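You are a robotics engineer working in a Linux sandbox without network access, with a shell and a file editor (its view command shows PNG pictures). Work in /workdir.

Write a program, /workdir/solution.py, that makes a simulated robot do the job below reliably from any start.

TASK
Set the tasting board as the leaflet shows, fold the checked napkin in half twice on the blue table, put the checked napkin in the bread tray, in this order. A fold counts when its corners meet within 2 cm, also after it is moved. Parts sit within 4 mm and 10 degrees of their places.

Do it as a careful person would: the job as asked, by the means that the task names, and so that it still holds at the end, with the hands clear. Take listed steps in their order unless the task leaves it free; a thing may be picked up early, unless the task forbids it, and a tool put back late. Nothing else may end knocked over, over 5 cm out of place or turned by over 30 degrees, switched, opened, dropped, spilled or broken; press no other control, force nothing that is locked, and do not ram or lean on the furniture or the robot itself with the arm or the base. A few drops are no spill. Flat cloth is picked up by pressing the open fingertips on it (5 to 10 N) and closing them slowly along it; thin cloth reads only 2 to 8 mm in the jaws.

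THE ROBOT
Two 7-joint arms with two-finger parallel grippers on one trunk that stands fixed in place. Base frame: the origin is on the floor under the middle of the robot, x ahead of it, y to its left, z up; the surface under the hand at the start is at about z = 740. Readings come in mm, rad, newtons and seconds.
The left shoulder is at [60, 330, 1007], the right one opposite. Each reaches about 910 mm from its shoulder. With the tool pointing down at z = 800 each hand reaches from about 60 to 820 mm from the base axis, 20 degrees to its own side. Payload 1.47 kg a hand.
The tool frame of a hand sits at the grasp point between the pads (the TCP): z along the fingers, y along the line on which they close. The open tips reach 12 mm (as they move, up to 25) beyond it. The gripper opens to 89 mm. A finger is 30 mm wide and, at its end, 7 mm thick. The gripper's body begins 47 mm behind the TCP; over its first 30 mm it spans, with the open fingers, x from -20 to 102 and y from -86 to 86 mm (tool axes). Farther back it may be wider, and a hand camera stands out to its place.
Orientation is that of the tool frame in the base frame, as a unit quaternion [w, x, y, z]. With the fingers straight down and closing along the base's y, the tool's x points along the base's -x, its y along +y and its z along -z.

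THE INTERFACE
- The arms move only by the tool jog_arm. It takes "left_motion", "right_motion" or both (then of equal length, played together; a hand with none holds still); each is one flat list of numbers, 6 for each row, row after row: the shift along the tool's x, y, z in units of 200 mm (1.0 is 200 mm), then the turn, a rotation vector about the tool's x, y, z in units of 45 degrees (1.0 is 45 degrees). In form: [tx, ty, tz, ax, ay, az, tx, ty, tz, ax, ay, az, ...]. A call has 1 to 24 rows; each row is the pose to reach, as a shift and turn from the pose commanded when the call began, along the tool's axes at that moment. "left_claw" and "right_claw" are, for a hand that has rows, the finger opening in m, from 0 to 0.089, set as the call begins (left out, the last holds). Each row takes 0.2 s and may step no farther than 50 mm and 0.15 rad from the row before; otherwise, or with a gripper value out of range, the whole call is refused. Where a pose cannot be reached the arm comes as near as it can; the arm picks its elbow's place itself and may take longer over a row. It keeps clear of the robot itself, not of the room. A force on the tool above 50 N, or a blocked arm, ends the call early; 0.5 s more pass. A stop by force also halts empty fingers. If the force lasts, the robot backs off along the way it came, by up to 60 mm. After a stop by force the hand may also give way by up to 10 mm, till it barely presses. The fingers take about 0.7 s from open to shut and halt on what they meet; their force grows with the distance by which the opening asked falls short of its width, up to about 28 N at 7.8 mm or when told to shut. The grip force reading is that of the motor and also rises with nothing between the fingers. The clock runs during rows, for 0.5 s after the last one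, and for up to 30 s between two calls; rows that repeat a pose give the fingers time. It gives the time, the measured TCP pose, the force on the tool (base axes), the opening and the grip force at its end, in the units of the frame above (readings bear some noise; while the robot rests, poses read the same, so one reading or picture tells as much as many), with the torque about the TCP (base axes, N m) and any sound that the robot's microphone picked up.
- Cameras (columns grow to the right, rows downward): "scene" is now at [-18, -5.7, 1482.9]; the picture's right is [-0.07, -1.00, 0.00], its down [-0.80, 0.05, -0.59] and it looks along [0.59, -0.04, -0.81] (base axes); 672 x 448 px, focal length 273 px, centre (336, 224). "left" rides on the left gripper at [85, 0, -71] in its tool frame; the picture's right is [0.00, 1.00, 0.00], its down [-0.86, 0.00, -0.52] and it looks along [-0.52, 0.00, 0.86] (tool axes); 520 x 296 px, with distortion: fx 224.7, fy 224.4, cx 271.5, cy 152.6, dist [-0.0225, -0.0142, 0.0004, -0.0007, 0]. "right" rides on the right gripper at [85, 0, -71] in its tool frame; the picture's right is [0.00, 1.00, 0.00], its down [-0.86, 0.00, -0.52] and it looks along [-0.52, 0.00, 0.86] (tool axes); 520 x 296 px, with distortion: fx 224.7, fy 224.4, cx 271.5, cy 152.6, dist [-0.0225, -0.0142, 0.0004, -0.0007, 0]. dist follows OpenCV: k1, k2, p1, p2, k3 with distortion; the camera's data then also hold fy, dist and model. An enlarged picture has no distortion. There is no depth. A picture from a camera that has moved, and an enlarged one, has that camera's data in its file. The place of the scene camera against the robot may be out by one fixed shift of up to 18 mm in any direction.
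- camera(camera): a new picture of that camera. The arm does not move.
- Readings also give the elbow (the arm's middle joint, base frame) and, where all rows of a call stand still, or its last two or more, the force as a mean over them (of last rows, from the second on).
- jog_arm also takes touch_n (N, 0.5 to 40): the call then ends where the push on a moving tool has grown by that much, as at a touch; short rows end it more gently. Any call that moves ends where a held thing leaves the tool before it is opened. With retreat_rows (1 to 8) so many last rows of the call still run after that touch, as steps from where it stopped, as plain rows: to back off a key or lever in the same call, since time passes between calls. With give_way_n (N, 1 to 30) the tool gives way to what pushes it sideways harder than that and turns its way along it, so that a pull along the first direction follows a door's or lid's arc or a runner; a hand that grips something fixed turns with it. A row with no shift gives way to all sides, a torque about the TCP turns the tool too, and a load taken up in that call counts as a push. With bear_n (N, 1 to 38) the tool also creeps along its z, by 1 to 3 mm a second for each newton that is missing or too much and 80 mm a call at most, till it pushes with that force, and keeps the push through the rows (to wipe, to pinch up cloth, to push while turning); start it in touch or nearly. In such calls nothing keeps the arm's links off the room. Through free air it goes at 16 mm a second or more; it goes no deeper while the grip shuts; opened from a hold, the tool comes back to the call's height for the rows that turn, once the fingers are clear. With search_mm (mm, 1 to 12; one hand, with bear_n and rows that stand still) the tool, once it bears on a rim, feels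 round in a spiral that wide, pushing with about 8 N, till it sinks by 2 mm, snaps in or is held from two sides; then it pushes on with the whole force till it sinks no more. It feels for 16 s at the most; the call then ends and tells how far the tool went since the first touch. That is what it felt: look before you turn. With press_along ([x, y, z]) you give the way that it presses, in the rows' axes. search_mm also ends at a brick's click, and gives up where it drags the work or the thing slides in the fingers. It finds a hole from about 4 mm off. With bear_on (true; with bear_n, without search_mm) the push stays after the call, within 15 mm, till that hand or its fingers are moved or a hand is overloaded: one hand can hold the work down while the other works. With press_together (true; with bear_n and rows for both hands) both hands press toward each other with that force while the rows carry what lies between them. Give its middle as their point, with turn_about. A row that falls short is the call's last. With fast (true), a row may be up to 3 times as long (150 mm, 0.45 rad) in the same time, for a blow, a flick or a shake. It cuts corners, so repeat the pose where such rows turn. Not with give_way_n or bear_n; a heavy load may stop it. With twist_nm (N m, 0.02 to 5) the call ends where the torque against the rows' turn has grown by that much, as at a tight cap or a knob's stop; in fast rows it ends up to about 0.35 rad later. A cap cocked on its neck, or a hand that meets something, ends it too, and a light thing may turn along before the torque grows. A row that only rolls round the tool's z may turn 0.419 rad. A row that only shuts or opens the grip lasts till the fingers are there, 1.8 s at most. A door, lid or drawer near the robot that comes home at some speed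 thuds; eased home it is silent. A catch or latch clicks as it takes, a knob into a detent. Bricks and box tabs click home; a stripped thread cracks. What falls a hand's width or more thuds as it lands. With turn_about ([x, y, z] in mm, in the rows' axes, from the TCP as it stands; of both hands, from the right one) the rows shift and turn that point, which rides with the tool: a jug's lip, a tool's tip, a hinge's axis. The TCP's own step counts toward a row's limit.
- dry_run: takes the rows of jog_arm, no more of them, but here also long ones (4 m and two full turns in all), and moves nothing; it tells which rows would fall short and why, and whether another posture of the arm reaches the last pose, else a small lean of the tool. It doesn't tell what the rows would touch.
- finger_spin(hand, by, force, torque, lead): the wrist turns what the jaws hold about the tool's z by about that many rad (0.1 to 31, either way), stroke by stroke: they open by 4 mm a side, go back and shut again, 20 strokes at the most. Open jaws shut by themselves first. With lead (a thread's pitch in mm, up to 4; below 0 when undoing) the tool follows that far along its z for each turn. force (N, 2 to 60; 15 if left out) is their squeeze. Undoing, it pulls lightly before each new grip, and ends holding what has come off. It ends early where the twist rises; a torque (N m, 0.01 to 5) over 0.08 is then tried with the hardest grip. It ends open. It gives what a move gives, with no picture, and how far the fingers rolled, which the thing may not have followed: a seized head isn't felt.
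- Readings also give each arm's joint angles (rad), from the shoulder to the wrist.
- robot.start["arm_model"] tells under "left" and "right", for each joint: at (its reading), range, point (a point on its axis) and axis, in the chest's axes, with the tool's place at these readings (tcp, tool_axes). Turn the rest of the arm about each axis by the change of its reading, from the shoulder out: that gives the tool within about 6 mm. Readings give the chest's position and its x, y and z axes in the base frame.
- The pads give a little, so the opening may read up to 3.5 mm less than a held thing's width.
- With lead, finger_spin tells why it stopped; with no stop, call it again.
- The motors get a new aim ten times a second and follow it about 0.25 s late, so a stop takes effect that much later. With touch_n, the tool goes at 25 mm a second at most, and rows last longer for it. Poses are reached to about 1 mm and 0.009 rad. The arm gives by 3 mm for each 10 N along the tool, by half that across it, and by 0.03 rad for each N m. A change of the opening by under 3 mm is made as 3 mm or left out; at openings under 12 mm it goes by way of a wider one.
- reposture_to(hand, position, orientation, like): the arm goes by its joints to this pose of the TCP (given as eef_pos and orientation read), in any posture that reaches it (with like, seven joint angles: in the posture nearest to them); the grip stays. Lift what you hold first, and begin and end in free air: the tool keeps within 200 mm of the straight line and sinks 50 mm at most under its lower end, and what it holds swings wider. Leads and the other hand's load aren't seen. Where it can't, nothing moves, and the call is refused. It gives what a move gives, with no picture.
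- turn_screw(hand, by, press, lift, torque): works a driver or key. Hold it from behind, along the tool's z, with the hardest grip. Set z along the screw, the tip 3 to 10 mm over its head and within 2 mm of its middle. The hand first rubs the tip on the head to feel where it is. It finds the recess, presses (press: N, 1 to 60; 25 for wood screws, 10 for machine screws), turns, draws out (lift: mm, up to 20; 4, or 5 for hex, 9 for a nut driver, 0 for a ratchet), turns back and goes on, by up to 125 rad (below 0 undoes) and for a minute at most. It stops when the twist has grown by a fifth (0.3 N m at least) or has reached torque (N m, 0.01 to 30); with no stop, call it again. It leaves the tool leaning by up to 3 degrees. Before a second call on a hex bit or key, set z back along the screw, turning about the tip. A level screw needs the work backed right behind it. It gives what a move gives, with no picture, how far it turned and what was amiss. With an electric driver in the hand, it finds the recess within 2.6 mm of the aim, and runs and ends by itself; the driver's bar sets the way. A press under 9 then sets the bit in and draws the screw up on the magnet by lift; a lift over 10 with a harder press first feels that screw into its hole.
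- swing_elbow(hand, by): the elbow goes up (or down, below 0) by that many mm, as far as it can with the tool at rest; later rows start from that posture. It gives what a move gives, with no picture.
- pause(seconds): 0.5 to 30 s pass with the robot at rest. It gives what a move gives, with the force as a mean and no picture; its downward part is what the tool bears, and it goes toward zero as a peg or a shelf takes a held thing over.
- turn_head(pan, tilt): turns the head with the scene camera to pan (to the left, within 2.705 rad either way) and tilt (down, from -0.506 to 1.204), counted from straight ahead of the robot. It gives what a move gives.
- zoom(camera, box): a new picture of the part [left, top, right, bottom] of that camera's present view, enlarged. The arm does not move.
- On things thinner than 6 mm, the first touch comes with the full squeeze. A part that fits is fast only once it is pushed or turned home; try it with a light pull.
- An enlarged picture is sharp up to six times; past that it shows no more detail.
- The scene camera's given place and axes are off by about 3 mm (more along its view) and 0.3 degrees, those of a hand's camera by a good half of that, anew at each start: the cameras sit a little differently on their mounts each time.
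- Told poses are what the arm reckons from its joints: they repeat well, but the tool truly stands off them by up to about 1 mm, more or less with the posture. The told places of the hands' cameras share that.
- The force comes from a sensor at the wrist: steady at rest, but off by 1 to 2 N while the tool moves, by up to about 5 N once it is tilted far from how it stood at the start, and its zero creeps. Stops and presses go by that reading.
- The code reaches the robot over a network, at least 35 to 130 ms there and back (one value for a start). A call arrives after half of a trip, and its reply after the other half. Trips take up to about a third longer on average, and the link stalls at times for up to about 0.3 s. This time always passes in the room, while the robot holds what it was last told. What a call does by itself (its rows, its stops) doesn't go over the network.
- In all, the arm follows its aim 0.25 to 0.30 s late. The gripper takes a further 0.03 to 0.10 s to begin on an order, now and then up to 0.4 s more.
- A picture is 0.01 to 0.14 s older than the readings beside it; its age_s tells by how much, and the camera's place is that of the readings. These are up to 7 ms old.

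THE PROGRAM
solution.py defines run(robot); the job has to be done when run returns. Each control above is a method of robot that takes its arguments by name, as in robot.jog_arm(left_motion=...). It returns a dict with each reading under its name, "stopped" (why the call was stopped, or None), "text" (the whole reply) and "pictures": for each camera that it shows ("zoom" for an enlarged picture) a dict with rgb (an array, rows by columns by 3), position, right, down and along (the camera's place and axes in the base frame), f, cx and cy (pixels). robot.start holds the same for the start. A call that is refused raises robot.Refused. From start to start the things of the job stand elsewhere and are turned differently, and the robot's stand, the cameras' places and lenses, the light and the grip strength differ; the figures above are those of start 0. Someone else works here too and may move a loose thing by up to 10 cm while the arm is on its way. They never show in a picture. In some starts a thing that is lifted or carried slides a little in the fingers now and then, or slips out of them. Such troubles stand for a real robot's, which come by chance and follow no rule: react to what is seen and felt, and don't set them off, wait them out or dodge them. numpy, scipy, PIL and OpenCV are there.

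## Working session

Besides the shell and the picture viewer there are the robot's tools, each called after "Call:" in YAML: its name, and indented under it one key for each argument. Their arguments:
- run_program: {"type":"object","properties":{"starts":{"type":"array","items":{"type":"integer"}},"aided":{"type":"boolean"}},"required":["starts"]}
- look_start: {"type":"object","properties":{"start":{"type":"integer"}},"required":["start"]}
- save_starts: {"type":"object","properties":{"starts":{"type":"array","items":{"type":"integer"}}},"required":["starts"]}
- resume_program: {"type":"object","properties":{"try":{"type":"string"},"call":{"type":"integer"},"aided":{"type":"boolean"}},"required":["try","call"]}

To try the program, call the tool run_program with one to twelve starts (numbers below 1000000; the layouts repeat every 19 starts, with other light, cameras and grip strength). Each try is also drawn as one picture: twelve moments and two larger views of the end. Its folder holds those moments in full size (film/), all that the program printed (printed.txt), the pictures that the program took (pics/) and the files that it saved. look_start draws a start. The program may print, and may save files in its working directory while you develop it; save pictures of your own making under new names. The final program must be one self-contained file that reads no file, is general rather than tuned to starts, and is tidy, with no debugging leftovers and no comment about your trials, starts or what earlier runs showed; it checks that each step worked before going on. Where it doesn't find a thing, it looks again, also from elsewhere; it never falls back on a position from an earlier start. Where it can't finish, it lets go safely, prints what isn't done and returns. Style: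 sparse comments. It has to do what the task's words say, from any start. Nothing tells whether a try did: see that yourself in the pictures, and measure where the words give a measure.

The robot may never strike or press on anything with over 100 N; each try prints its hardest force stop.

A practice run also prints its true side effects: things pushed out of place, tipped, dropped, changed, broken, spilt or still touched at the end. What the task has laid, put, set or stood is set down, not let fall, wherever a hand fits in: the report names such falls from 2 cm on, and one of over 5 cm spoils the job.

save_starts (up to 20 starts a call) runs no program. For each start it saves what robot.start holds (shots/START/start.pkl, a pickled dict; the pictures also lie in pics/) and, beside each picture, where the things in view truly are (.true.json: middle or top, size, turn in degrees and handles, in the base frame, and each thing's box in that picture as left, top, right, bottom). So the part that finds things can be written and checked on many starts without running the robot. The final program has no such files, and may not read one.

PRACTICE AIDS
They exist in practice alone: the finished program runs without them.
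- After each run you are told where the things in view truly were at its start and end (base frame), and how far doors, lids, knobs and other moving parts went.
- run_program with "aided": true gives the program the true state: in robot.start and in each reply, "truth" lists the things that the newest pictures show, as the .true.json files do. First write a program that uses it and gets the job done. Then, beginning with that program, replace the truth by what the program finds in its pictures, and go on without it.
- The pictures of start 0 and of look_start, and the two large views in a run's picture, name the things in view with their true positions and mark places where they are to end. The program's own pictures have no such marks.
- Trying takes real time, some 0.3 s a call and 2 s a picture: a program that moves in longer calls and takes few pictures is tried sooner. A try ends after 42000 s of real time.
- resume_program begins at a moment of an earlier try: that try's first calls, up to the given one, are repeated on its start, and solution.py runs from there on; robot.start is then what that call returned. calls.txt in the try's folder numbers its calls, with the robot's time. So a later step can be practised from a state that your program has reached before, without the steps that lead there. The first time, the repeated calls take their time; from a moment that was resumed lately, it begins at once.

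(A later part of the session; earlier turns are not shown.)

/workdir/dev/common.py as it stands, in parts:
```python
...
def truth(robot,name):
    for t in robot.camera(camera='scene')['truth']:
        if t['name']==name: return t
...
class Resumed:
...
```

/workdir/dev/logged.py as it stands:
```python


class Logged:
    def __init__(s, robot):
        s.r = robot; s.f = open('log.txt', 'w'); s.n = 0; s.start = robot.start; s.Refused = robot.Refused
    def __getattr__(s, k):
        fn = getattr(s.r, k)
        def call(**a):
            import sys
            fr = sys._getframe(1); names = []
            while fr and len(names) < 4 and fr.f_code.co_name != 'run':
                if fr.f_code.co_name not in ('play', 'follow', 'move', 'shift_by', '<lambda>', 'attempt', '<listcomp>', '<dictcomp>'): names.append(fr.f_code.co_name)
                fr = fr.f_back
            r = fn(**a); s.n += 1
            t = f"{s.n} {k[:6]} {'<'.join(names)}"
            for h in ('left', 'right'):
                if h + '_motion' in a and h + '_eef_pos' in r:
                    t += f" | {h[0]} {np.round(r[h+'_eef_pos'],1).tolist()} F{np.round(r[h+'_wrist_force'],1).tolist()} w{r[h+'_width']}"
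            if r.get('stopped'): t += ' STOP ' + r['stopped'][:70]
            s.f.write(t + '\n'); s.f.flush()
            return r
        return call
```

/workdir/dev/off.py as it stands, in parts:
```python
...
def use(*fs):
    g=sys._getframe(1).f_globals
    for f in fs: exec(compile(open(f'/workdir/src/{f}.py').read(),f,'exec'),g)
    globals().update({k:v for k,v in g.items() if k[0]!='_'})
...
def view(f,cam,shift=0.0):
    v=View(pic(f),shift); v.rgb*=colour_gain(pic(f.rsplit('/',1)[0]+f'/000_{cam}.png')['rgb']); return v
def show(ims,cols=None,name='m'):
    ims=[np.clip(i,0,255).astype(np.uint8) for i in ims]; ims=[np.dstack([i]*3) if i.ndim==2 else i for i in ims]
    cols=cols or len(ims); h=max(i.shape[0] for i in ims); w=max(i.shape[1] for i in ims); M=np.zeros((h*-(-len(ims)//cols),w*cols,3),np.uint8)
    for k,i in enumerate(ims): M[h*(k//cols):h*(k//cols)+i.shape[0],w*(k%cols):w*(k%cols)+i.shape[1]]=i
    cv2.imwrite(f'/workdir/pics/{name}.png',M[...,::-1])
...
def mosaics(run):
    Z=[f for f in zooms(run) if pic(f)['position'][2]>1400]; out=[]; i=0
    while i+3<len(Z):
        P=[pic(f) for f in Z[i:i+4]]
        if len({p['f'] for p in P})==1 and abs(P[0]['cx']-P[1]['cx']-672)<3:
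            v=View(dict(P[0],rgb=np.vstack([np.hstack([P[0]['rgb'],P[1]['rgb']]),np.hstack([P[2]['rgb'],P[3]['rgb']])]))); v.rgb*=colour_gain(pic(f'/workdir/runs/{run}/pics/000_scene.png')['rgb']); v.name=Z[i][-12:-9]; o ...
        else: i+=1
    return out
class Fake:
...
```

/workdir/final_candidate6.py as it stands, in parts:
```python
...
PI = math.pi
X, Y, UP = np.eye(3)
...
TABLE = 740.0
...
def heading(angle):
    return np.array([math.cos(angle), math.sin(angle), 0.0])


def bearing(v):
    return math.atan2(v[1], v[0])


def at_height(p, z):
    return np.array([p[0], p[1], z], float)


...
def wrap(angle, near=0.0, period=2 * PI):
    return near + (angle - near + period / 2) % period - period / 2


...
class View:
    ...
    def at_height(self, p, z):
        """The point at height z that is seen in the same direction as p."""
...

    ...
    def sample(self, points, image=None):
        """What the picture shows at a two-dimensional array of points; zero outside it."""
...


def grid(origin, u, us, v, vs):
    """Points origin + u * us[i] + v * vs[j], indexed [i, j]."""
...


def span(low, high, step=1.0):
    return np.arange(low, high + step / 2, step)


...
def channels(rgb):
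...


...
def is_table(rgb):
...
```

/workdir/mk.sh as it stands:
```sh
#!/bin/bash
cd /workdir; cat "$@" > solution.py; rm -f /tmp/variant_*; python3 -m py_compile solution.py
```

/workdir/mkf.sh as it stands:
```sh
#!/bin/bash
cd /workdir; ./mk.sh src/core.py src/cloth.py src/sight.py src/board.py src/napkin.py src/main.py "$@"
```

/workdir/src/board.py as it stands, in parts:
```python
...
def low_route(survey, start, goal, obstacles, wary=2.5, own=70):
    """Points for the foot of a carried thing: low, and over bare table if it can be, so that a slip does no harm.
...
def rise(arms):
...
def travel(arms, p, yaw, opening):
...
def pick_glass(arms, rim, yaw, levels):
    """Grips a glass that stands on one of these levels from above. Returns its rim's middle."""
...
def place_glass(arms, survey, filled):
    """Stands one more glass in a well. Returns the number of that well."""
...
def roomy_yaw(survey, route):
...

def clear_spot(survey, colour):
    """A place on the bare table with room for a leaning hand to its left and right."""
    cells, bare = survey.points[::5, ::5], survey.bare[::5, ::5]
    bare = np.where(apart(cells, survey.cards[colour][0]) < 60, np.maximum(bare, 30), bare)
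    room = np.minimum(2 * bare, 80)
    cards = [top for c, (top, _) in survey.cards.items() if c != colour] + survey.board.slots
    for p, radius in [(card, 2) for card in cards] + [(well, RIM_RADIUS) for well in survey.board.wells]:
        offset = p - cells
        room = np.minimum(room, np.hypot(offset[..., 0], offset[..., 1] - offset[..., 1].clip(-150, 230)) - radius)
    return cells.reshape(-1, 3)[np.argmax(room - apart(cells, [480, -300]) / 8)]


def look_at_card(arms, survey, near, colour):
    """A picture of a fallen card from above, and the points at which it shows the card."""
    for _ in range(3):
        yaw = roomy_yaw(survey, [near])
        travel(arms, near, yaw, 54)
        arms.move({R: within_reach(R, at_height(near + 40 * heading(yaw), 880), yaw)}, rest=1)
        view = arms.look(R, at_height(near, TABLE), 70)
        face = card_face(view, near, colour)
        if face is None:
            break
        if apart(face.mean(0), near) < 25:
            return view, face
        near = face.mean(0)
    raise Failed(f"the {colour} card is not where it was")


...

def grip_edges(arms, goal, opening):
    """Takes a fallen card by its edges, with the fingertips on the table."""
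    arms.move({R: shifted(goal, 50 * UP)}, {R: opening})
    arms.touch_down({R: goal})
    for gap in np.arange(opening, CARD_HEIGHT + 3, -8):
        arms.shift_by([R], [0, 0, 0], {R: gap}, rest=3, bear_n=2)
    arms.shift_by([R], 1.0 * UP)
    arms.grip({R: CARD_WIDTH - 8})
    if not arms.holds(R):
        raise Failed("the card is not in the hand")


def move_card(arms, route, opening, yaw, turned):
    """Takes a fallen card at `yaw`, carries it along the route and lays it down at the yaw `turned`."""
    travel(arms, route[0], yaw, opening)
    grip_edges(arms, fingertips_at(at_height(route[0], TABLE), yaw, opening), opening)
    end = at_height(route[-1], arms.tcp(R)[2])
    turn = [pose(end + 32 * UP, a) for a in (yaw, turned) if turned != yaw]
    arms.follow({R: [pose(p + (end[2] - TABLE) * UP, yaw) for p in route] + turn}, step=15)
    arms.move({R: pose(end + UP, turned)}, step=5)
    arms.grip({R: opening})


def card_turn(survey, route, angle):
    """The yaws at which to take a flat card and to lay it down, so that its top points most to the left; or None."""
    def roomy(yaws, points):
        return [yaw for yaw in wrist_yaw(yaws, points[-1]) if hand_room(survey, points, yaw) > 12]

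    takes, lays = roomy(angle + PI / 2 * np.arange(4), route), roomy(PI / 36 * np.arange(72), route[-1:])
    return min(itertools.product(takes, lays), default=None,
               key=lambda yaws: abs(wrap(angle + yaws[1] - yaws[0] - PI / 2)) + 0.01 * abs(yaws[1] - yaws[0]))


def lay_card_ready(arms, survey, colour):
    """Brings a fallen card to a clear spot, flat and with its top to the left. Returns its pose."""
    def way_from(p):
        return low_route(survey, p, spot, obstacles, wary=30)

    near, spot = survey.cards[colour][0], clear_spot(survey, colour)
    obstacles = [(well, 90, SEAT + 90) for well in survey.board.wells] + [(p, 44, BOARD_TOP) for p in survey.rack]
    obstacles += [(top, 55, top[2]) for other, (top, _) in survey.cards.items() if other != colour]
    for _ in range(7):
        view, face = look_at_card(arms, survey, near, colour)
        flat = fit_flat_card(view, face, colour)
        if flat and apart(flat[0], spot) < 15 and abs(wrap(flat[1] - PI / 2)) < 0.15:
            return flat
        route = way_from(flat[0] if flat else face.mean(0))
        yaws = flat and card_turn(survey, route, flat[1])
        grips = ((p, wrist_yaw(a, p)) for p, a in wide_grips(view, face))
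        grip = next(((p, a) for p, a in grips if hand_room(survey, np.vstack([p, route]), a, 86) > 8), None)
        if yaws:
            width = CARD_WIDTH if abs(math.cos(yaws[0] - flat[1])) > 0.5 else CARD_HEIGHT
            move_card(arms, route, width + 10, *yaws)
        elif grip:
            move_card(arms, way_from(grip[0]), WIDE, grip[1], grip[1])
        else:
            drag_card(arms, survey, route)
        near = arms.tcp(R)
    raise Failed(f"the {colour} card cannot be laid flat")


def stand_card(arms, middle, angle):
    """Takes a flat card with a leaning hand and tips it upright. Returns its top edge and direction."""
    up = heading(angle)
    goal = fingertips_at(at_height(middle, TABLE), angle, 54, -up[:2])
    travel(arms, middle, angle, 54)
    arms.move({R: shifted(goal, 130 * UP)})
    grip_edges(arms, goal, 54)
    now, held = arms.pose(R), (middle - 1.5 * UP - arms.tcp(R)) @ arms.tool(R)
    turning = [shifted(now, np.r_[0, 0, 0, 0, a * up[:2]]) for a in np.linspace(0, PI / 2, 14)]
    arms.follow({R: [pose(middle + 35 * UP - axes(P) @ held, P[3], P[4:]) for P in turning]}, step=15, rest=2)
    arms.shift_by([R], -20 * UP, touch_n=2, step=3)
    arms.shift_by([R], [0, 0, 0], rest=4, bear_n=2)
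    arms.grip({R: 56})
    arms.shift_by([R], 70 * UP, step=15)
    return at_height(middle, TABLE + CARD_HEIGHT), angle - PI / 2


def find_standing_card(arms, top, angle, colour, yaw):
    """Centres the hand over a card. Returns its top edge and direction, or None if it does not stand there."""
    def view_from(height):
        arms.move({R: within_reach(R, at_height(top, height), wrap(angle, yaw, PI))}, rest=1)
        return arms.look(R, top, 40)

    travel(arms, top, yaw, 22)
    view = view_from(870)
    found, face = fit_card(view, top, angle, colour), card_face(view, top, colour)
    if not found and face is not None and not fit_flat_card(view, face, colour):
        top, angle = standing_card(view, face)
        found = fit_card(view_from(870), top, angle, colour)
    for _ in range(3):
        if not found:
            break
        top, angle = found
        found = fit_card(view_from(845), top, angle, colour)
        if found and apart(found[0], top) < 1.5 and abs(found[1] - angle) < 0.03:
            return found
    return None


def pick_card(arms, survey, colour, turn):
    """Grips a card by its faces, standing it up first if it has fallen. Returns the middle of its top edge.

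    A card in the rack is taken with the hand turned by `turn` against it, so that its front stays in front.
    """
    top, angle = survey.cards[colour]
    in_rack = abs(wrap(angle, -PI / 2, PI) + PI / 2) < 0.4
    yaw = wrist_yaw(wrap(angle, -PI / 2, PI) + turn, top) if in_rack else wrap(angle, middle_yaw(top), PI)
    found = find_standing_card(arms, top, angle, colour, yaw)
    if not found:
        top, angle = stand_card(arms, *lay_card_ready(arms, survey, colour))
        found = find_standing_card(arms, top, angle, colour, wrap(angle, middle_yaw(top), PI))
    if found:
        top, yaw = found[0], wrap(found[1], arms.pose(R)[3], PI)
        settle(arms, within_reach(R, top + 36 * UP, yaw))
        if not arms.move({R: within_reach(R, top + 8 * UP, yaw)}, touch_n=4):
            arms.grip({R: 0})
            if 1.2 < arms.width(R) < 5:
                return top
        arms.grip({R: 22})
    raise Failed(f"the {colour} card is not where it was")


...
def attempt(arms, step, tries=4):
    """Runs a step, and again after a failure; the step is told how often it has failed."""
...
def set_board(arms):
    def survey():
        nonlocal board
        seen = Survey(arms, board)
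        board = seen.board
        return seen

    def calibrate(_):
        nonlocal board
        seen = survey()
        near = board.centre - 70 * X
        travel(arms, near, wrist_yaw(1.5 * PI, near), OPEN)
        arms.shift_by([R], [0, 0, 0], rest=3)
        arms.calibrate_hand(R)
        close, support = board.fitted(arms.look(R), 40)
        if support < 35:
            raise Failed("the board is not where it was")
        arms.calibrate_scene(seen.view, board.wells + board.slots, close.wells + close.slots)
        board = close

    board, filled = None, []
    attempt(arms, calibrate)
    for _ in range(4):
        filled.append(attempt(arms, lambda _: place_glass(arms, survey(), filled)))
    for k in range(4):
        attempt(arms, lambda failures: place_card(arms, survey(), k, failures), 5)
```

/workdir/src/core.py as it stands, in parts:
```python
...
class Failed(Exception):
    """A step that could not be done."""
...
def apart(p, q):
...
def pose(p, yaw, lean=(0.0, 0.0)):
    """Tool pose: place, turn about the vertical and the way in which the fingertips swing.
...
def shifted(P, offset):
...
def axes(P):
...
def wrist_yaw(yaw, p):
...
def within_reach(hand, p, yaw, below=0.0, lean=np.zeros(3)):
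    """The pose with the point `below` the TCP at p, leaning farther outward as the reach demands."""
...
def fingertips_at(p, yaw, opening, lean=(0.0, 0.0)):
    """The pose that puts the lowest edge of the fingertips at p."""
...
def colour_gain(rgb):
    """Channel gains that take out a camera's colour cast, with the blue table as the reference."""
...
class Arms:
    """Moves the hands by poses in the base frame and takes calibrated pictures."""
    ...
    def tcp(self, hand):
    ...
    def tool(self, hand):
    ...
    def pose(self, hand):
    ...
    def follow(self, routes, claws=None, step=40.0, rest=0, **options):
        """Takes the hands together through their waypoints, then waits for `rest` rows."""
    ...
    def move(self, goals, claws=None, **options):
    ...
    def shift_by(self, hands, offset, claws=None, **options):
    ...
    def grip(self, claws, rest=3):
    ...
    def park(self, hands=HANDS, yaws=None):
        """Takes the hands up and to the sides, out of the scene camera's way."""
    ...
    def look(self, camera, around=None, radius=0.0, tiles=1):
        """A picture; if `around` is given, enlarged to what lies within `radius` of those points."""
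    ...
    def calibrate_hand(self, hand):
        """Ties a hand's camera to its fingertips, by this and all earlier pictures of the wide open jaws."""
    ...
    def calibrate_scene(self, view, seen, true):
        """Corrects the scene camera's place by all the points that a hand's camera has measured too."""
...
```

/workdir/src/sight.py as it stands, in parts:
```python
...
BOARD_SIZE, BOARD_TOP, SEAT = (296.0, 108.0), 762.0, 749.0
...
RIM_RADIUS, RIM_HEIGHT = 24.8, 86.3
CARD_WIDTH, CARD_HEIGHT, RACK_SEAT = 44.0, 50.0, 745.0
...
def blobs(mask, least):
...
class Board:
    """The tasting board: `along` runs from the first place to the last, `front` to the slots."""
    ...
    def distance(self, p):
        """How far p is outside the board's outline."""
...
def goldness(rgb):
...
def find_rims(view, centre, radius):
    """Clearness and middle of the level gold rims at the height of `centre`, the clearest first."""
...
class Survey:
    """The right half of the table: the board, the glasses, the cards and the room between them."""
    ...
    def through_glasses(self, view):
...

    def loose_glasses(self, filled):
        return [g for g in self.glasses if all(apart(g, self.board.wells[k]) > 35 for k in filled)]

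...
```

```bash
cd /workdir && cat > dev/score.py <<'E'
import numpy as np,sys
def spread(C): C=np.array(C,float); return round(max(np.linalg.norm(p-q) for p in C for q in C),1)
def board(b,a,G,K):
    a=np.radians(a); al=np.array([np.cos(a),np.sin(a)]); fr=np.array([al[1],-al[0]]); U=(-108,-36,36,108)
    W=[np.array(b)+u*al-16*fr for u in U]; S=[np.array(b)+u*al+40*fr for u in U]
    return [round(min(np.linalg.norm(w-g) for g in G),1) for w in W],[round(np.linalg.norm(s-k),1) for s,k in zip(S,K)]
for n,(b,a,G,K,C) in eval(open(sys.argv[1]).read()).items():
    g,k=board(b,a,G,K); print(n,'napkin',spread(C),'glass',max(g),'card',max(k))
E
cat > /tmp/r192 <<'E'
{250:([560,-363],84,[[555,-253],[540,-397],[533,-468],[548,-324]],[[588,-474],[598,-403],[605,-331],[613,-259]],[[501,286,747],[496,291,748],[502,299,750],[499,294,746]]),
251:([598,-326],-107,[[624,-298],[645,-227],[603,-366],[582,-433]],[[589,-211],[568,-280],[548,-348],[527,-417]],[[571,345,747],[570,348,748],[577,355,756],[569,358,746]]),
252:([687,-382],-92,[[705,-345],[700,-490],[708,-274],[703,-418]],[[649,-271],[646,-344],[644,-416],[641,-488]],[[634,225,747],[627,230,749],[635,237,753],[638,234,746]]),
254:([686,-249],-87,[[696,-139],[701,-211],[709,-356],[704,-284]],[[638,-144],[643,-215],[646,-288],[650,-360]],[[505,338,747],[509,343,748],[510,344,753],[509,345,746]]),
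255:([628,-309],-86,[[642,-271],[652,-414],[647,-343],[637,-199]],[[578,-204],[584,-275],[589,-347],[594,-420]],[[642,310,747],[640,318,748],[645,322,753],[644,321,746]]),
256:([585,-340],85,[[578,-230],[572,-301],[565,-373],[558,-445]],[[617,-452],[624,-379],[630,-308],[637,-237]],[[541,345,747],[537,350,748],[541,356,751],[543,354,746]]),
257:([666,-297],-101,[[703,-194],[689,-264],[675,-335],[662,-405]],[[645,-183],[632,-253],[619,-324],[605,-395]],[[469,359,747],[473,368,748],[478,370,752],[474,370,746]]),
258:([639,-420],-88,[[650,-311],[654,-383],[656,-455],[659,-527]],[[592,-313],[595,-385],[599,-458],[601,-529]],[[620,251,747],[616,252,748],[623,264,755],[619,264,746]]),
259:([602,-335],88,[[585,-369],[588,-298],[590,-225],[582,-441]],[[640,-444],[643,-373],[645,-300],[649,-228]],[[531,318,746],[529,322,747],[538,329,752],[535,325,746]]),
260:([722,-357],91,[[703,-248],[705,-393],[706,-464],[704,-321]],[[765,-465],[762,-392],[763,-320],[760,-249]],[[641,323,747],[634,326,748],[643,332,755],[645,331,746]]),
261:([657,-221],-80,[[653,-112],[667,-183],[680,-252],[693,-324]],[[597,-122],[609,-194],[622,-264],[635,-335]],[[575,409,747],[569,414,748],[580,422,753],[578,417,746]])}
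E
python dev/score.py /tmp/r192; cp -r src src_bak22
cat > dev/t_253.py <<'E'
from off import *
use('core','cloth','sight','board')
M=mosaics('192_start253'); print([m.name for m in M])
show([cv2.resize(m.rgb*1.2,None,fx=.6,fy=.6) for m in (M[-4],M[-3])],2)
E
python dev/t_253.py; ls runs/192_start253/pics | grep png | tail -60 | tr '\n' ' '; sed -n '105,135p' runs/192_start253/calls.txt | tr '\n' ';'
```

```text
250 napkin 13.4 glass 1.5 card 2.1
251 napkin 14.7 glass 1.8 card 2.3
252 napkin 13.5 glass 1.8 card 2.5
254 napkin 9.8 glass 1.5 card 2.5
255 napkin 13.7 glass 1.7 card 2.6
256 napkin 11.7 glass 2.0 card 3.0
257 napkin 15.1 glass 1.4 card 2.4
258 napkin 15.6 glass 1.3 card 3.3
259 napkin 14.4 glass 1.5 card 3.3
260 napkin 12.9 glass 2.3 card 1.7
261 napkin 15.2 glass 1.9 card 2.8
['007', '019', '053', '086', '120', '138', '166', '194']
022_zoom.png 027_zoom.png 032_right.png 035_right.png 039_right.png 049_zoom.png 053_zoom.png 054_zoom.png 055_zoom.png 056_zoom.png 061_zoom.png 066_right.png 069_right.png 073_right.png 083_zoom.png 086_zoom.png 087_zoom.png 088_zoom.png 089_zoom.png 094_zoom.png 099_right.png 102_right.png 106_right.png 116_zoom.png 120_zoom.png 121_zoom.png 122_zoom.png 123_zoom.png 128_zoom.png 132_right.png 138_zoom.png 139_zoom.png 140_zoom.png 141_zoom.png 145_right.png 148_right.png 151_right.png 155_right.png 158_right.png 161_right.png 166_zoom.png 167_zoom.png 168_zoom.png 169_zoom.png 172_right.png 176_right.png 179_right.png 182_right.png 185_right.png 189_right.png 194_zoom.png 195_zoom.png 196_zoom.png 197_zoom.png 201_right.png 204_right.png 207_right.png 211_right.png 214_right.png 217_right.png 105 133.8 s jog_arm;106 137.2 s jog_arm;107 138.2 s jog_arm;108 138.3 s zoom;109 139.1 s jog_arm;110 141.6 s jog_arm;111 143.4 s jog_arm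;112 143.4 s camera;113 147.8 s jog_arm;114 148.6 s jog_arm;115 149.6 s jog_arm;116 153.2 s jog_arm;117 153.3 s zoom;118 153.3 s zoom;119 153.4 s zoom;120 153.5 s zoom;121 155.7 s jog_arm;122 157.4 s jog_arm;123 157.5 s camera;124 158.5 s jog_arm;125 160.3 s jog_arm;126 160.4 s camera;127 161.6 s jog_arm;128 163.6 s jog_arm;129 163.7 s camera;130 164.7 s jog_arm;131 167.1 s jog_arm;132 167.1 s camera;133 168.1 s jog_arm;134 170.1 s jog_arm;135 170.1 s camera;
```

View /workdir/pics/m.png

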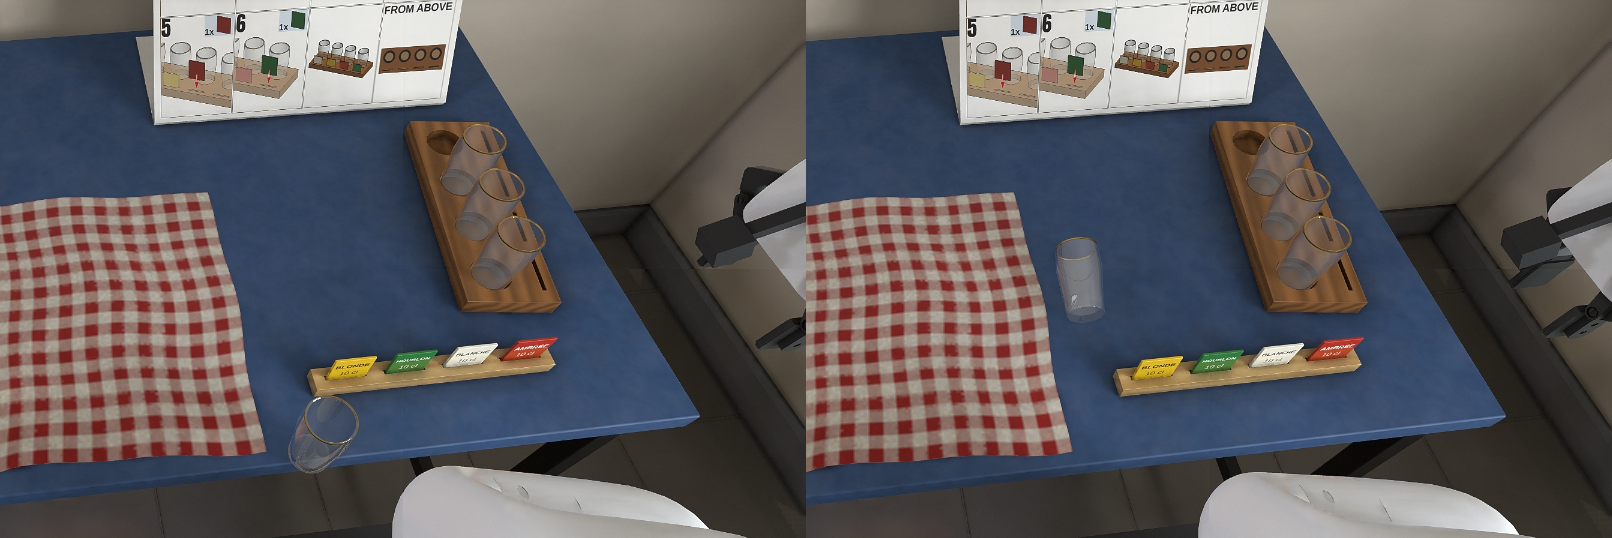

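```bash
cd /workdir && cat > dev/t_253.py <<'E'
from off import *
use('core','cloth','sight','board')
run='192_start253'; M=mosaics(run); ims=[]
V=[M[-3]]+[view(f'/workdir/runs/{run}/pics/{n}_right.png','right') for n in (148,151,155)]+[mosaics('192_start261')[0],mosaics('192_start256')[0]]
C=[[446,-278,765]]*4+[[489,-415,765],[440,-444,765]]
row2=[]
for v,c in zip(V,C):
    P=grid(np.array(c,float),-X,span(-140,140),-Y,span(-140,140)); rgb=v.sample(P); r,g,b=channels(cv2.GaussianBlur(rgb,(0,0),1.5))
    q=np.log(r/b); t=np.median(q[is_table(rgb)]); print(round(t,2),np.percentile(q[115:165,125:155],[10,50,90]).round(2),rgb[115:165,125:155].mean((0,1)).round())
    ims.append(rgb*1.5); row2.append((q-t)*400+60)
show(ims+row2,6)
E
python dev/t_253.py
```

```text
-0.57 [-0.07 -0.04 -0.02] [ 99. 100. 103.]
-0.57 [0. 0. 0.] [0. 0. 0.]
-0.57 [-0.08 -0.07 -0.05] [110. 111. 117.]
-0.47 [-0.08 -0.07 -0.05] [124. 126. 132.]
-0.55 [-0.34 -0.18 -0.15] [66. 72. 82.]
-0.54 [-0.36 -0.1  -0.07] [64. 67. 74.]
```

View /workdir/pics/m.png

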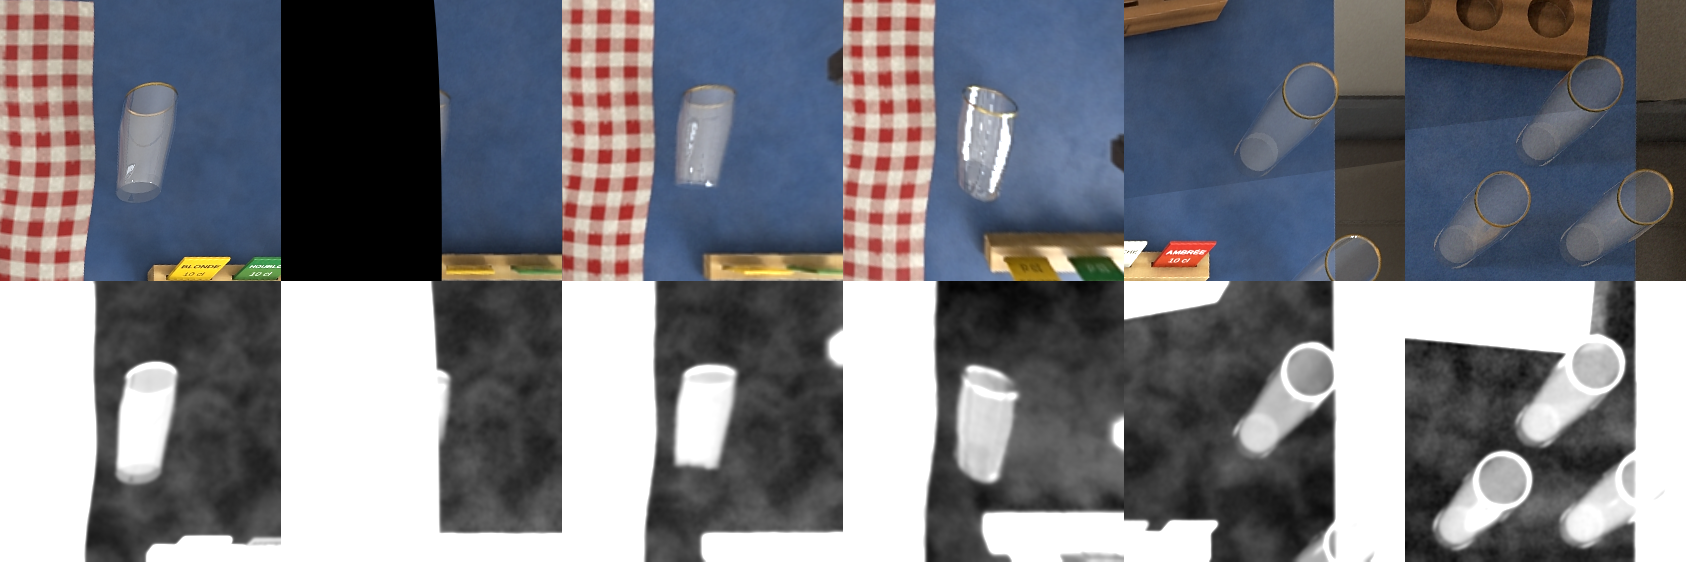

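```bash
cd /workdir && python - <<'E'
s=open('src/sight.py').read()
s=s.replace('''    def loose_glasses(self, filled):''','''    def lying_glass(self, view):
        """The middle of a glass that lies on the bare table and the bearing of its rim; or None."""
        rgb = view.sample(self.points)
        r, _, b = channels(rgb)
        grey = ndimage.binary_closing(~is_table(rgb) & (b > 0.95 * r) & (r > 35), iterations=3)
        grey = ndimage.binary_erosion(grey & self.table, iterations=5) & self.free & ~self.through_glasses(view)
        if not grey.any():
            return None
        middles = view.at_height(self.points[grey][:9999], TABLE + RIM_RADIUS)
        gold = np.minimum(ndimage.white_tophat(cv2.GaussianBlur(goldness(view.rgb), (0, 0), 1.5), 13), 0.15)
        ring = [[RIM_HEIGHT / 2, *RIM_RADIUS * heading(a)[:2]] for a in span(0, 6.1, PI / 16)]
        angles = span(0, 6.2, PI / 45)
        scores = np.array([view.sample(middles[:, None] + Rotation.from_rotvec(a * UP).apply(ring), gold).mean(1)
                           for a in angles])
        i, j = np.unravel_index(scores.argmax(), scores.shape)
        return (middles[j], angles[i]) if scores[i, j] > 0.1 else None

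    def loose_glasses(self, filled):''')
open('src/sight.py','w').write(s)
E
cat > dev/t_253.py <<'E'
from off import *
import time
use('core','cloth')
exec(open('/workdir/src/sight.py').read().replace("return (middles[j], angles[i]) if scores[i, j] > 0.1 else None","return middles[j].round()[:2].tolist(), round(math.degrees(wrap(angles[i]))), round(float(scores[i,j]),3), len(middles)"))
use('board')
run='192_start253'; M=mosaics(run); b=None
for v in M:
    s=Survey(Fake(v),b); b=s.board; t=time.time(); print(v.name,len(s.glasses),s.lying_glass(v),round(time.time()-t,1))
for n in (145,148,151,155,158): print(n,s.lying_glass(view(f'/workdir/runs/{run}/pics/{n}_right.png','right')))
for run in ('076_start10','192_start250','192_start256','192_start260','192_start261'):
    b=None
    for v in mosaics(run)[:7]:
        try: s=Survey(Fake(v),b); b=s.board; print(run,v.name,len(s.glasses),s.lying_glass(v))
        except Failed as e: print(e)
E
python dev/t_253.py
```

```text
007 4 ([577.0, -449.0], -36, 0.138, 1262) 0.4
019 4 ([577.0, -449.0], -36, 0.139, 1263) 0.4
053 4 ([276.0, -547.0], -68, 0.102, 776) 0.3
086 4 ([221.0, -257.0], -44, 0.091, 436) 0.3
120 4 ([221.0, -257.0], -44, 0.09, 151) 0.2
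138 3 ([442.0, -286.0], 0, 0.07, 696) 0.3
166 3 ([442.0, -286.0], 0, 0.07, 714) 0.3
194 3 ([442.0, -286.0], 0, 0.069, 695) 0.3
145 None
148 ([516.0, -661.0], -176, 0.045, 13)
151 ([523.0, -538.0], 164, 0.078, 1405)
155 ([740.0, -591.0], -4, 0.131, 1838)
158 ([351.0, -561.0], 140, 0.118, 1598)
076_start10 008 4 ([450.0, -400.0], -56, 0.101, 2660)
076_start10 019 4 ([450.0, -400.0], -56, 0.101, 2688)
076_start10 106 4 ([330.0, -172.0], 20, 0.1, 2631)
076_start10 128 4 ([330.0, -174.0], 20, 0.101, 2259)
076_start10 159 4 ([450.0, -400.0], -56, 0.101, 1717)
076_start10 196 4 ([330.0, -172.0], 20, 0.1, 1099)
076_start10 275 4 ([450.0, -400.0], -56, 0.101, 1099)
192_start250 008 4 ([529.0, -611.0], -48, 0.115, 1350)
192_start250 020 4 ([529.0, -611.0], -48, 0.114, 1377)
192_start250 054 4 ([422.0, -454.0], -32, 0.098, 761)
192_start250 087 4 ([448.0, -232.0], -44, 0.09, 387)
192_start250 120 4 ([250.0, -193.0], -28, 0.083, 185)
192_start250 154 4 None
192_start250 181 4 None
192_start256 007 4 ([465.0, -463.0], -44, 0.122, 2676)
192_start256 019 4 ([465.0, -463.0], -44, 0.12, 2812)
192_start256 052 4 ([345.0, -516.0], -40, 0.099, 2059)
192_start256 086 4 ([366.0, -510.0], -68, 0.098, 2012)
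192_start256 120 4 ([366.0, -510.0], -68, 0.099, 1384)
192_start256 152 4 ([241.0, -406.0], 20, 0.073, 873)
192_start256 197 4 ([206.0, -398.0], 32, 0.026, 188)
192_start260 008 4 ([583.0, -351.0], -32, 0.119, 2557)
192_start260 020 4 ([583.0, -352.0], -32, 0.117, 2558)
192_start260 053 4 ([583.0, -352.0], -32, 0.117, 2069)
192_start260 085 4 ([583.0, -352.0], -32, 0.118, 1060)
192_start260 126 4 ([380.0, -129.0], -28, 0.096, 257)
192_start260 164 4 None
192_start260 214 4 None
192_start261 008 4 ([502.0, -436.0], -36, 0.116, 1073)
192_start261 020 4 ([502.0, -436.0], -36, 0.116, 1106)
192_start261 054 4 ([502.0, -436.0], -36, 0.116, 823)
192_start261 087 4 ([293.0, -176.0], -24, 0.092, 451)
192_start261 123 4 ([330.0, -471.0], -44, 0.086, 140)
192_start261 158 4 ([378.0, -201.0], 64, 0.06, 2)
192_start261 200 4 ([378.0, -201.0], 64, 0.058, 2)
```

```bash
cd /workdir && cp src_bak22/sight.py src/sight.py && python - <<'E'
s=open('src/sight.py').read()
s=s.replace('''    def loose_glasses(self, filled):''','''    def lying_glasses(self, view):
        """The middle, and the bearing of the gold rim, of all that looks like a glass lying on the bare table."""
        rgb, glasses = view.sample(self.points), []
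        r, _, b = channels(rgb)
        grey = ndimage.binary_closing(~is_table(rgb) & (b > 0.95 * r) & (r > 45), iterations=3)
        grey = ndimage.binary_opening(grey & self.table & self.free & ~self.through_glasses(view), iterations=5)
        gold = np.minimum(goldness(rgb), ndimage.white_tophat(goldness(rgb), 5)) > 0.1
        points = view.at_height(self.points, TABLE + RIM_RADIUS)
        for patch in blobs(grey, 600):
            middle, rim = points[patch].mean(0), points[gold & ndimage.binary_dilation(patch, iterations=3)]
            variances, directions = np.linalg.eigh(np.cov(points[patch][:, :2].T))
            width, length = np.sqrt(12 * variances)
            if len(rim) > 10 and 35 < width < 80 and 70 < length < 140:
                glasses.append((middle, wrap(bearing(directions[:, 1]), bearing(np.median(rim, 0) - middle), PI)))
        return glasses

    def loose_glasses(self, filled):''')
open('src/sight.py','w').write(s)
E
cat > dev/t_253.py <<'E'
from off import *
import time
use('core','cloth')
exec(open('/workdir/src/sight.py').read().replace("            if len(rim) > 10 and","            print('   ',middle.round()[:2],len(rim),round(width),round(length))\n            if len(rim) > 10 and"))
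use('board')
F=lambda G:[(m.round()[:2].tolist(),round(math.degrees(wrap(a)))) for m,a in G]
run='192_start253'; M=mosaics(run); b=None
for v in M[3:6]:
    s=Survey(Fake(v),b); b=s.board; print(v.name,len(s.glasses),F(s.lying_glasses(v)))
for n in (145,148,151,155,158): print(n,F(s.lying_glasses(view(f'/workdir/runs/{run}/pics/{n}_right.png','right'))))
for run in ('076_start10','192_start250','192_start256','192_start260','192_start261'):
    b=None
    for v in mosaics(run)[3:6] if run[0]=='1' else mosaics(run)[-2:]:
        try: s=Survey(Fake(v),b); b=s.board; print(run,v.name,len(s.glasses),F(s.lying_glasses(v)))
        except Failed as e: print(e)
E
python dev/t_253.py
```

```text
086 4 []
120 4 []
    [ 449. -283.] 43 47 107
138 3 [([449.0, -283.0], -11)]
145 []
148 []
    [ 453. -279.] 18 48 96
    [ 523. -480.] 0 41 84
151 [([453.0, -279.0], -11)]
    [ 277. -489.] 32 46 189
    [ 445. -279.] 43 50 104
155 [([445.0, -279.0], -4)]
    [ 293. -608.] 17 74 132
158 [([293.0, -608.0], 77)]
076_start10 425 3 []
076_start10 452 3 []
    [ 431. -232.] 32 41 57
192_start250 087 4 []
192_start250 120 4 []
192_start250 154 4 []
    [ 214. -413.] 0 48 133
    [ 361. -383.] 92 45 100
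    [ 354. -502.] 44 41 82
192_start256 086 4 [([361.0, -383.0], -47), ([354.0, -502.0], -43)]
    [ 225. -418.] 0 46 144
    [ 355. -503.] 45 42 83
192_start256 120 4 [([355.0, -503.0], -46)]
    [ 222. -416.] 0 46 142
192_start256 152 4 []
    [ 588. -358.] 96 45 120
192_start260 085 4 [([588.0, -358.0], -35)]
192_start260 126 4 []
192_start260 164 4 []
192_start261 087 4 []
192_start261 123 4 []
192_start261 158 4 []
```

```bash
cd /workdir && python - <<'E'
s=open('src/sight.py').read()
s=s.replace("35 < width < 80 and","35 < width < 65 and")
open('src/sight.py','w').write(s)
s=open('src/board.py').read()
def rep(a,b,n=1):
    global s
    assert s.count(a)==n,(a,s.count(a))
    s=s.replace(a,b)
rep('''def clear_spot(survey, colour):
    """A place on the bare table with room for a leaning hand to its left and right."""
    cells, bare = survey.points[::5, ::5], survey.bare[::5, ::5]
    bare = np.where(apart(cells, survey.cards[colour][0]) < 60, np.maximum(bare, 30), bare)
    room = np.minimum(2 * bare, 80)
    cards = [top for c, (top, _) in survey.cards.items() if c != colour] + survey.board.slots
    for p, radius in [(card, 2) for card in cards] + [(well, RIM_RADIUS) for well in survey.board.wells]:
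''','''def clear_spot(survey, fallen, glasses):
    """A place on the bare table for a fallen thing, with room for a leaning hand to its left and right."""
    cells, bare = survey.points[::5, ::5], survey.bare[::5, ::5]
    bare = np.where(apart(cells, fallen) < 60, np.maximum(bare, 30), bare)
    room = np.minimum(2 * bare, 80)
    cards = [top for top, _ in survey.cards.values() if top is not fallen] + survey.board.slots
    for p, radius in [(card, 2) for card in cards] + [(glass, RIM_RADIUS) for glass in glasses]:
''')
rep('''def look_at_card(arms, survey, near, colour):
    """A picture of a fallen card from above, and the points at which it shows the card."""
    for _ in range(3):
        yaw = roomy_yaw(survey, [near])
        travel(arms, near, yaw, 54)
        arms.move({R: within_reach(R, at_height(near + 40 * heading(yaw), 880), yaw)}, rest=1)
        view = arms.look(R, at_height(near, TABLE), 70)
''','''def look_down(arms, survey, near, radius):
    yaw = roomy_yaw(survey, [near])
    travel(arms, near, yaw, 54)
    arms.move({R: within_reach(R, at_height(near + 40 * heading(yaw), 810 + radius), yaw)}, rest=1)
    return arms.look(R, at_height(near, TABLE), radius)


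def look_at_card(arms, survey, near, colour):
    """A picture of a fallen card from above, and the points at which it shows the card."""
    for _ in range(3):
        view = look_down(arms, survey, near, 70)
''')
rep('''def grip_edges(arms, goal, opening):
    """Takes a fallen card by its edges, with the fingertips on the table."""''','''def grip_fallen(arms, goal, opening):
    """Takes a fallen card or glass by its sides, with the fingertips on the table."""''')
rep('''        raise Failed("the card is not in the hand")''','''        raise Failed("nothing is in the hand")''')
s=s.replace("grip_edges(","grip_fallen(").replace("move_card(","move_fallen(")
rep('"""Takes a fallen card at `yaw`,','"""Takes a fallen thing at `yaw`,')
rep('''def card_turn(survey, route, angle):
    """The yaws at which to take a flat card and to lay it down, so that its top points most to the left; or None."""''','''def turn_to_left(survey, route, angle, sides):
    """The yaws at which to take a lying thing and to lay it down, so that its top points most to the left; or None."""''')
rep("roomy(angle + PI / 2 * np.arange(4), route)","roomy(angle + 2 * PI / sides * np.arange(sides), route)")
rep("near, spot = survey.cards[colour][0], clear_spot(survey, colour)\n","near = survey.cards[colour][0]\n    spot = clear_spot(survey, near, survey.board.wells)\n")
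rep("card_turn(survey, route, flat[1])","turn_to_left(survey, route, flat[1], 4)")
a=s.index("def stand_card("); b=s.index("def find_standing_card(")
s=s[:a]+'''def tip_up(arms, middle, angle, opening, below):
    """Takes a lying thing with a leaning hand and stands it on its foot, which is `below` that point of it."""
    up = heading(angle)
    goal = fingertips_at(at_height(middle, TABLE), angle, opening, -up[:2])
    travel(arms, middle, angle, opening)
    arms.move({R: shifted(goal, 130 * UP)})
    grip_fallen(arms, goal, opening)
    now, held, pivot = arms.pose(R), (middle - arms.tcp(R)) @ arms.tool(R), at_height(middle, TABLE + below + 13)
    turning = [shifted(now, np.r_[0, 0, 0, 0, a * up[:2]]) for a in np.linspace(0, PI / 2, 14)]
    arms.follow({R: [pose(pivot - axes(P) @ held, P[3], P[4:]) for P in turning]}, step=15, rest=2)
    arms.shift_by([R], -25 * UP, touch_n=2, step=3)
    arms.shift_by([R], [0, 0, 0], rest=4, bear_n=2)
    arms.grip({R: opening + 2})
    arms.shift_by([R], 70 * UP, step=15)


def stand_glass(arms, survey, near):
    """Brings a glass that lies near that point to a clear spot and stands it up. Returns whether one lay there."""
    glasses = survey.board.wells + [g for g in survey.glasses if apart(g, near) > 60]
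    spot = clear_spot(survey, near, glasses)
    obstacles = [(g, 90, SEAT + 90) for g in glasses] + [(p, 64, RACK_SEAT + CARD_HEIGHT) for p in survey.rack]
    obstacles += [(p, 95, BOARD_TOP) for p in survey.board.wells + survey.board.slots]
    for _ in range(6):
        view = look_down(arms, survey, near, 110)
        lying = [glass for glass in survey.lying_glasses(view) if apart(glass[0], near) < 70]
        if not lying or find_rims(view, at_height(lying[0][0], TABLE + RIM_HEIGHT), 20):
            return False
        middle, angle = lying[0]
        if apart(middle, near) > 15:
            near = middle
        elif apart(middle, spot) < 25 and abs(wrap(angle - PI / 2)) < 0.25:
            tip_up(arms, middle + 5 * heading(angle), wrap(angle), 70, RIM_HEIGHT / 2 + 7)
            return True
        else:
            route = low_route(survey, middle, spot, obstacles, wary=30)
            yaws = turn_to_left(survey, route, angle, 2)
            if not yaws:
                break
            move_fallen(arms, route, 70, *yaws)
            near = spot
    raise Failed("the fallen glass cannot be stood up")


'''+s[b:]
rep('''        top, angle = stand_card(arms, *lay_card_ready(arms, survey, colour))
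''','''        middle, to_top = lay_card_ready(arms, survey, colour)
        tip_up(arms, middle - 1.5 * UP, to_top, 54, CARD_HEIGHT / 2)
        top, angle = at_height(middle, TABLE + CARD_HEIGHT), to_top - PI / 2
''')
rep('''    board, filled = None, []
''','''    def next_glass(failures):
        seen = survey()
        if failures > 1 or not seen.loose_glasses(filled):
            if any(stand_glass(arms, seen, middle) for middle, _ in seen.lying_glasses(seen.view)):
                seen = survey()
        filled.append(place_glass(arms, seen, filled))

    board, filled = None, []
''')
rep("        filled.append(attempt(arms, lambda _: place_glass(arms, survey(), filled)))\n","        attempt(arms, next_glass, 5)\n")
open('src/board.py','w').write(s)
E
cat > dev/m_glass.py <<'E'


_lg=Survey.lying_glasses
def lg(s,v):
    r=_lg(s,v); print('lying',[(m.round()[:2].tolist(),round(math.degrees(wrap(a)))) for m,a in r]); return r
Survey.lying_glasses=lg
def run(robot):
    arms=Arms(Logged(Resumed(robot)))
    arms.yaw[R]=wrist_yaw(arms.pose(R)[3],arms.tcp(R))
    rise(arms); arms.move({R:pose([470,-420,1030],PI)},{R:89},rest=3)
    for c in ('scene',R): arms.gain[c]=colour_gain(robot.camera(camera=c)['pictures'][c]['rgb'])
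    arms.calibrate_hand(R)
    arms.park([R],{R:1.5*PI}); t=truth(robot,'beer tasting board')
    board=Board(at_height(t['centre'],BOARD_TOP),math.radians(t['yaw']))
    seen=Survey(arms,board); arms.calibrate_scene(seen.view,seen.board.wells+seen.board.slots,board.wells+board.slots)
    filled=[k for k in range(4) if any(apart(g,board.wells[k])<20 for g in seen.glasses)]
    def true(): print('   true',[t['centre'] for t in robot.camera(camera='scene')['truth'] if t['name']=='tasting glass' and board.distance(np.array(t['centre']))>0])
    def stand():
        seen=Survey(arms,board); true()
        print('stood',any(stand_glass(arms, seen, m) for m,_ in seen.lying_glasses(seen.view))); seen=Survey(arms,board); true(); return seen
    def lay(seen,p,a):
        g=seen.loose_glasses(filled)[0]; rim=pick_glass(arms,g,PI/2,[TABLE]); arms.grip({R:70}); rise(arms)
        mid=at_height(rim,TABLE+60); up=heading(PI/2)
        arms.follow({R:[pose(mid+90*UP,PI/2,.57*up),pose(mid,PI/2,.57*up)]}); arms.grip({R:40})
        arms.follow({R:[pose(mid+15*UP,PI/2,.57*up),pose(mid+15*UP,PI/2,-up),pose(at_height(mid,768),PI/2,-up)]},step=10); arms.grip({R:70}); arms.shift_by([R],120*UP)
        m=at_height(mid,TABLE+70)-15*up; take=min((PI/2,1.5*PI),key=lambda y:abs(wrist_yaw(a+y-PI/2,m)-3.9))
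        move_fallen(arms,np.array([m,at_height(p,TABLE+70)]),70,take,wrist_yaw(a+take-PI/2,m)); rise(arms)
    seen=stand()
    for p,a in eval(open('/tmp/variants').read()):
        lay(seen,np.array(p,float),math.radians(a)); seen=stand()
    print('well',place_glass(arms,seen,filled)); arms.park([R])
E
echo "[]" > /tmp/variants
./mk.sh src/core.py src/cloth.py src/sight.py src/board.py dev/logged.py dev/common.py dev/m_glass.py; python -m pyflakes solution.py 2>&1 | head
```

```text
python3.13: No module named pyflakes
```

Call:
resume_program:
  try: "192_start253"
  call: 115
  aided: true

```text
start 253: the program crashed; ended at 226 s after 69 calls; force stops 0; side effects: none; picture: runs/193_start253/film.png
truly, at the start (base frame, mm): beer tasting board middle [534.0, -565.0, 751.0], turned -7.0 degrees; tasting glass middle [562.0, -429.0, 784.0], turned 4.0 degrees; wheat beer card middle [320.0, -458.0, 770.0], turned -90.0 degrees; tasting glass middle [243.0, -266.0, 784.0], turned -96.0 degrees; pale beer card middle [320.0, -326.0, 770.0], turned -90.0 degrees; tasting glass middle [271.0, -534.0, 784.0], turned 89.0 degrees; amber beer card middle [320.0, -524.0, 770.0], turned -90.0 degrees; tasting glass middle [387.0, -284.0, 784.0], turned -137.0 degrees; hoppy beer card middle [320.0, -392.0, 770.0], turned -90.0 degrees; checked napkin middle [438.0, -51.0, 740.0], its own corners [[256.0, 139.0, 741.0], [251.0, -224.0, 741.0], [611.0, -235.0, 741.0], [616.0, 128.0, 741.0]], 100% lying open; blue table top [595.0, -80.0, 740.0], turned -90.0 degrees; bread tray top [493.0, 343.0, 745.0], turned -83.0 degrees
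truly, at the end (base frame, mm): beer tasting board middle [534.0, -565.0, 751.0], turned -7.0 degrees; tasting glass middle [573.0, -554.0, 793.0], turned 4.0 degrees; wheat beer card middle [320.0, -458.0, 770.0], turned -90.0 degrees; tasting glass middle [566.0, -288.0, 765.0], turned -1.0 degrees; pale beer card middle [320.0, -326.0, 770.0], turned -90.0 degrees; tasting glass middle [429.0, -534.0, 793.0], turned 89.0 degrees; amber beer card middle [320.0, -524.0, 770.0], turned -90.0 degrees; tasting glass middle [500.0, -543.0, 793.0], turned -138.0 degrees; hoppy beer card middle [320.0, -392.0, 770.0], turned -90.0 degrees; checked napkin middle [438.0, -61.0, 740.0], its own corners [[258.0, 132.0, 741.0], [249.0, -232.0, 741.0], [609.0, -246.0, 741.0], [616.0, 118.0, 741.0]], 100% lying open; blue table top [595.0, -80.0, 740.0], turned -90.0 degrees; bread tray top [493.0, 343.0, 745.0], turned -83.0 degrees; leaflet middle [834.0, -398.0, 873.0], turned -91.0 degrees; bread tray middle [493.0, 343.0, 755.0], turned -83.0 degrees; domed lid middle [570.0, 785.0, 748.0], turned -90.0 degrees
   true [[446.0, -278.0, 765.0]]
lying [([455.0, -278.0], -11)]
lying [([445.0, -276.0], -6)]
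lying []
stood False
   true [[566.0, -288.0, 765.0]]
Traceback (most recent call last):
  File "solution.py", line 1482, in run
    print('well',place_glass(arms,seen,filled)); arms.park([R])
                 ~~~~~~~~~~~^^^^^^^^^^^^^^^^^^
  File "solution.py", line 1027, in place_glass
    survey.search(arms, lambda: survey.loose_glasses(filled))
    ~~~~~~~~~~~~~^^^^^^^^^^^^^^^^^^^^^^^^^^^^^^^^^^^^^^^^^^^^
  File "solution.py", line 849, in search
    raise Failed("a glass or card is not in sight")
<run_path>.Failed: a glass or card is not in sight
```

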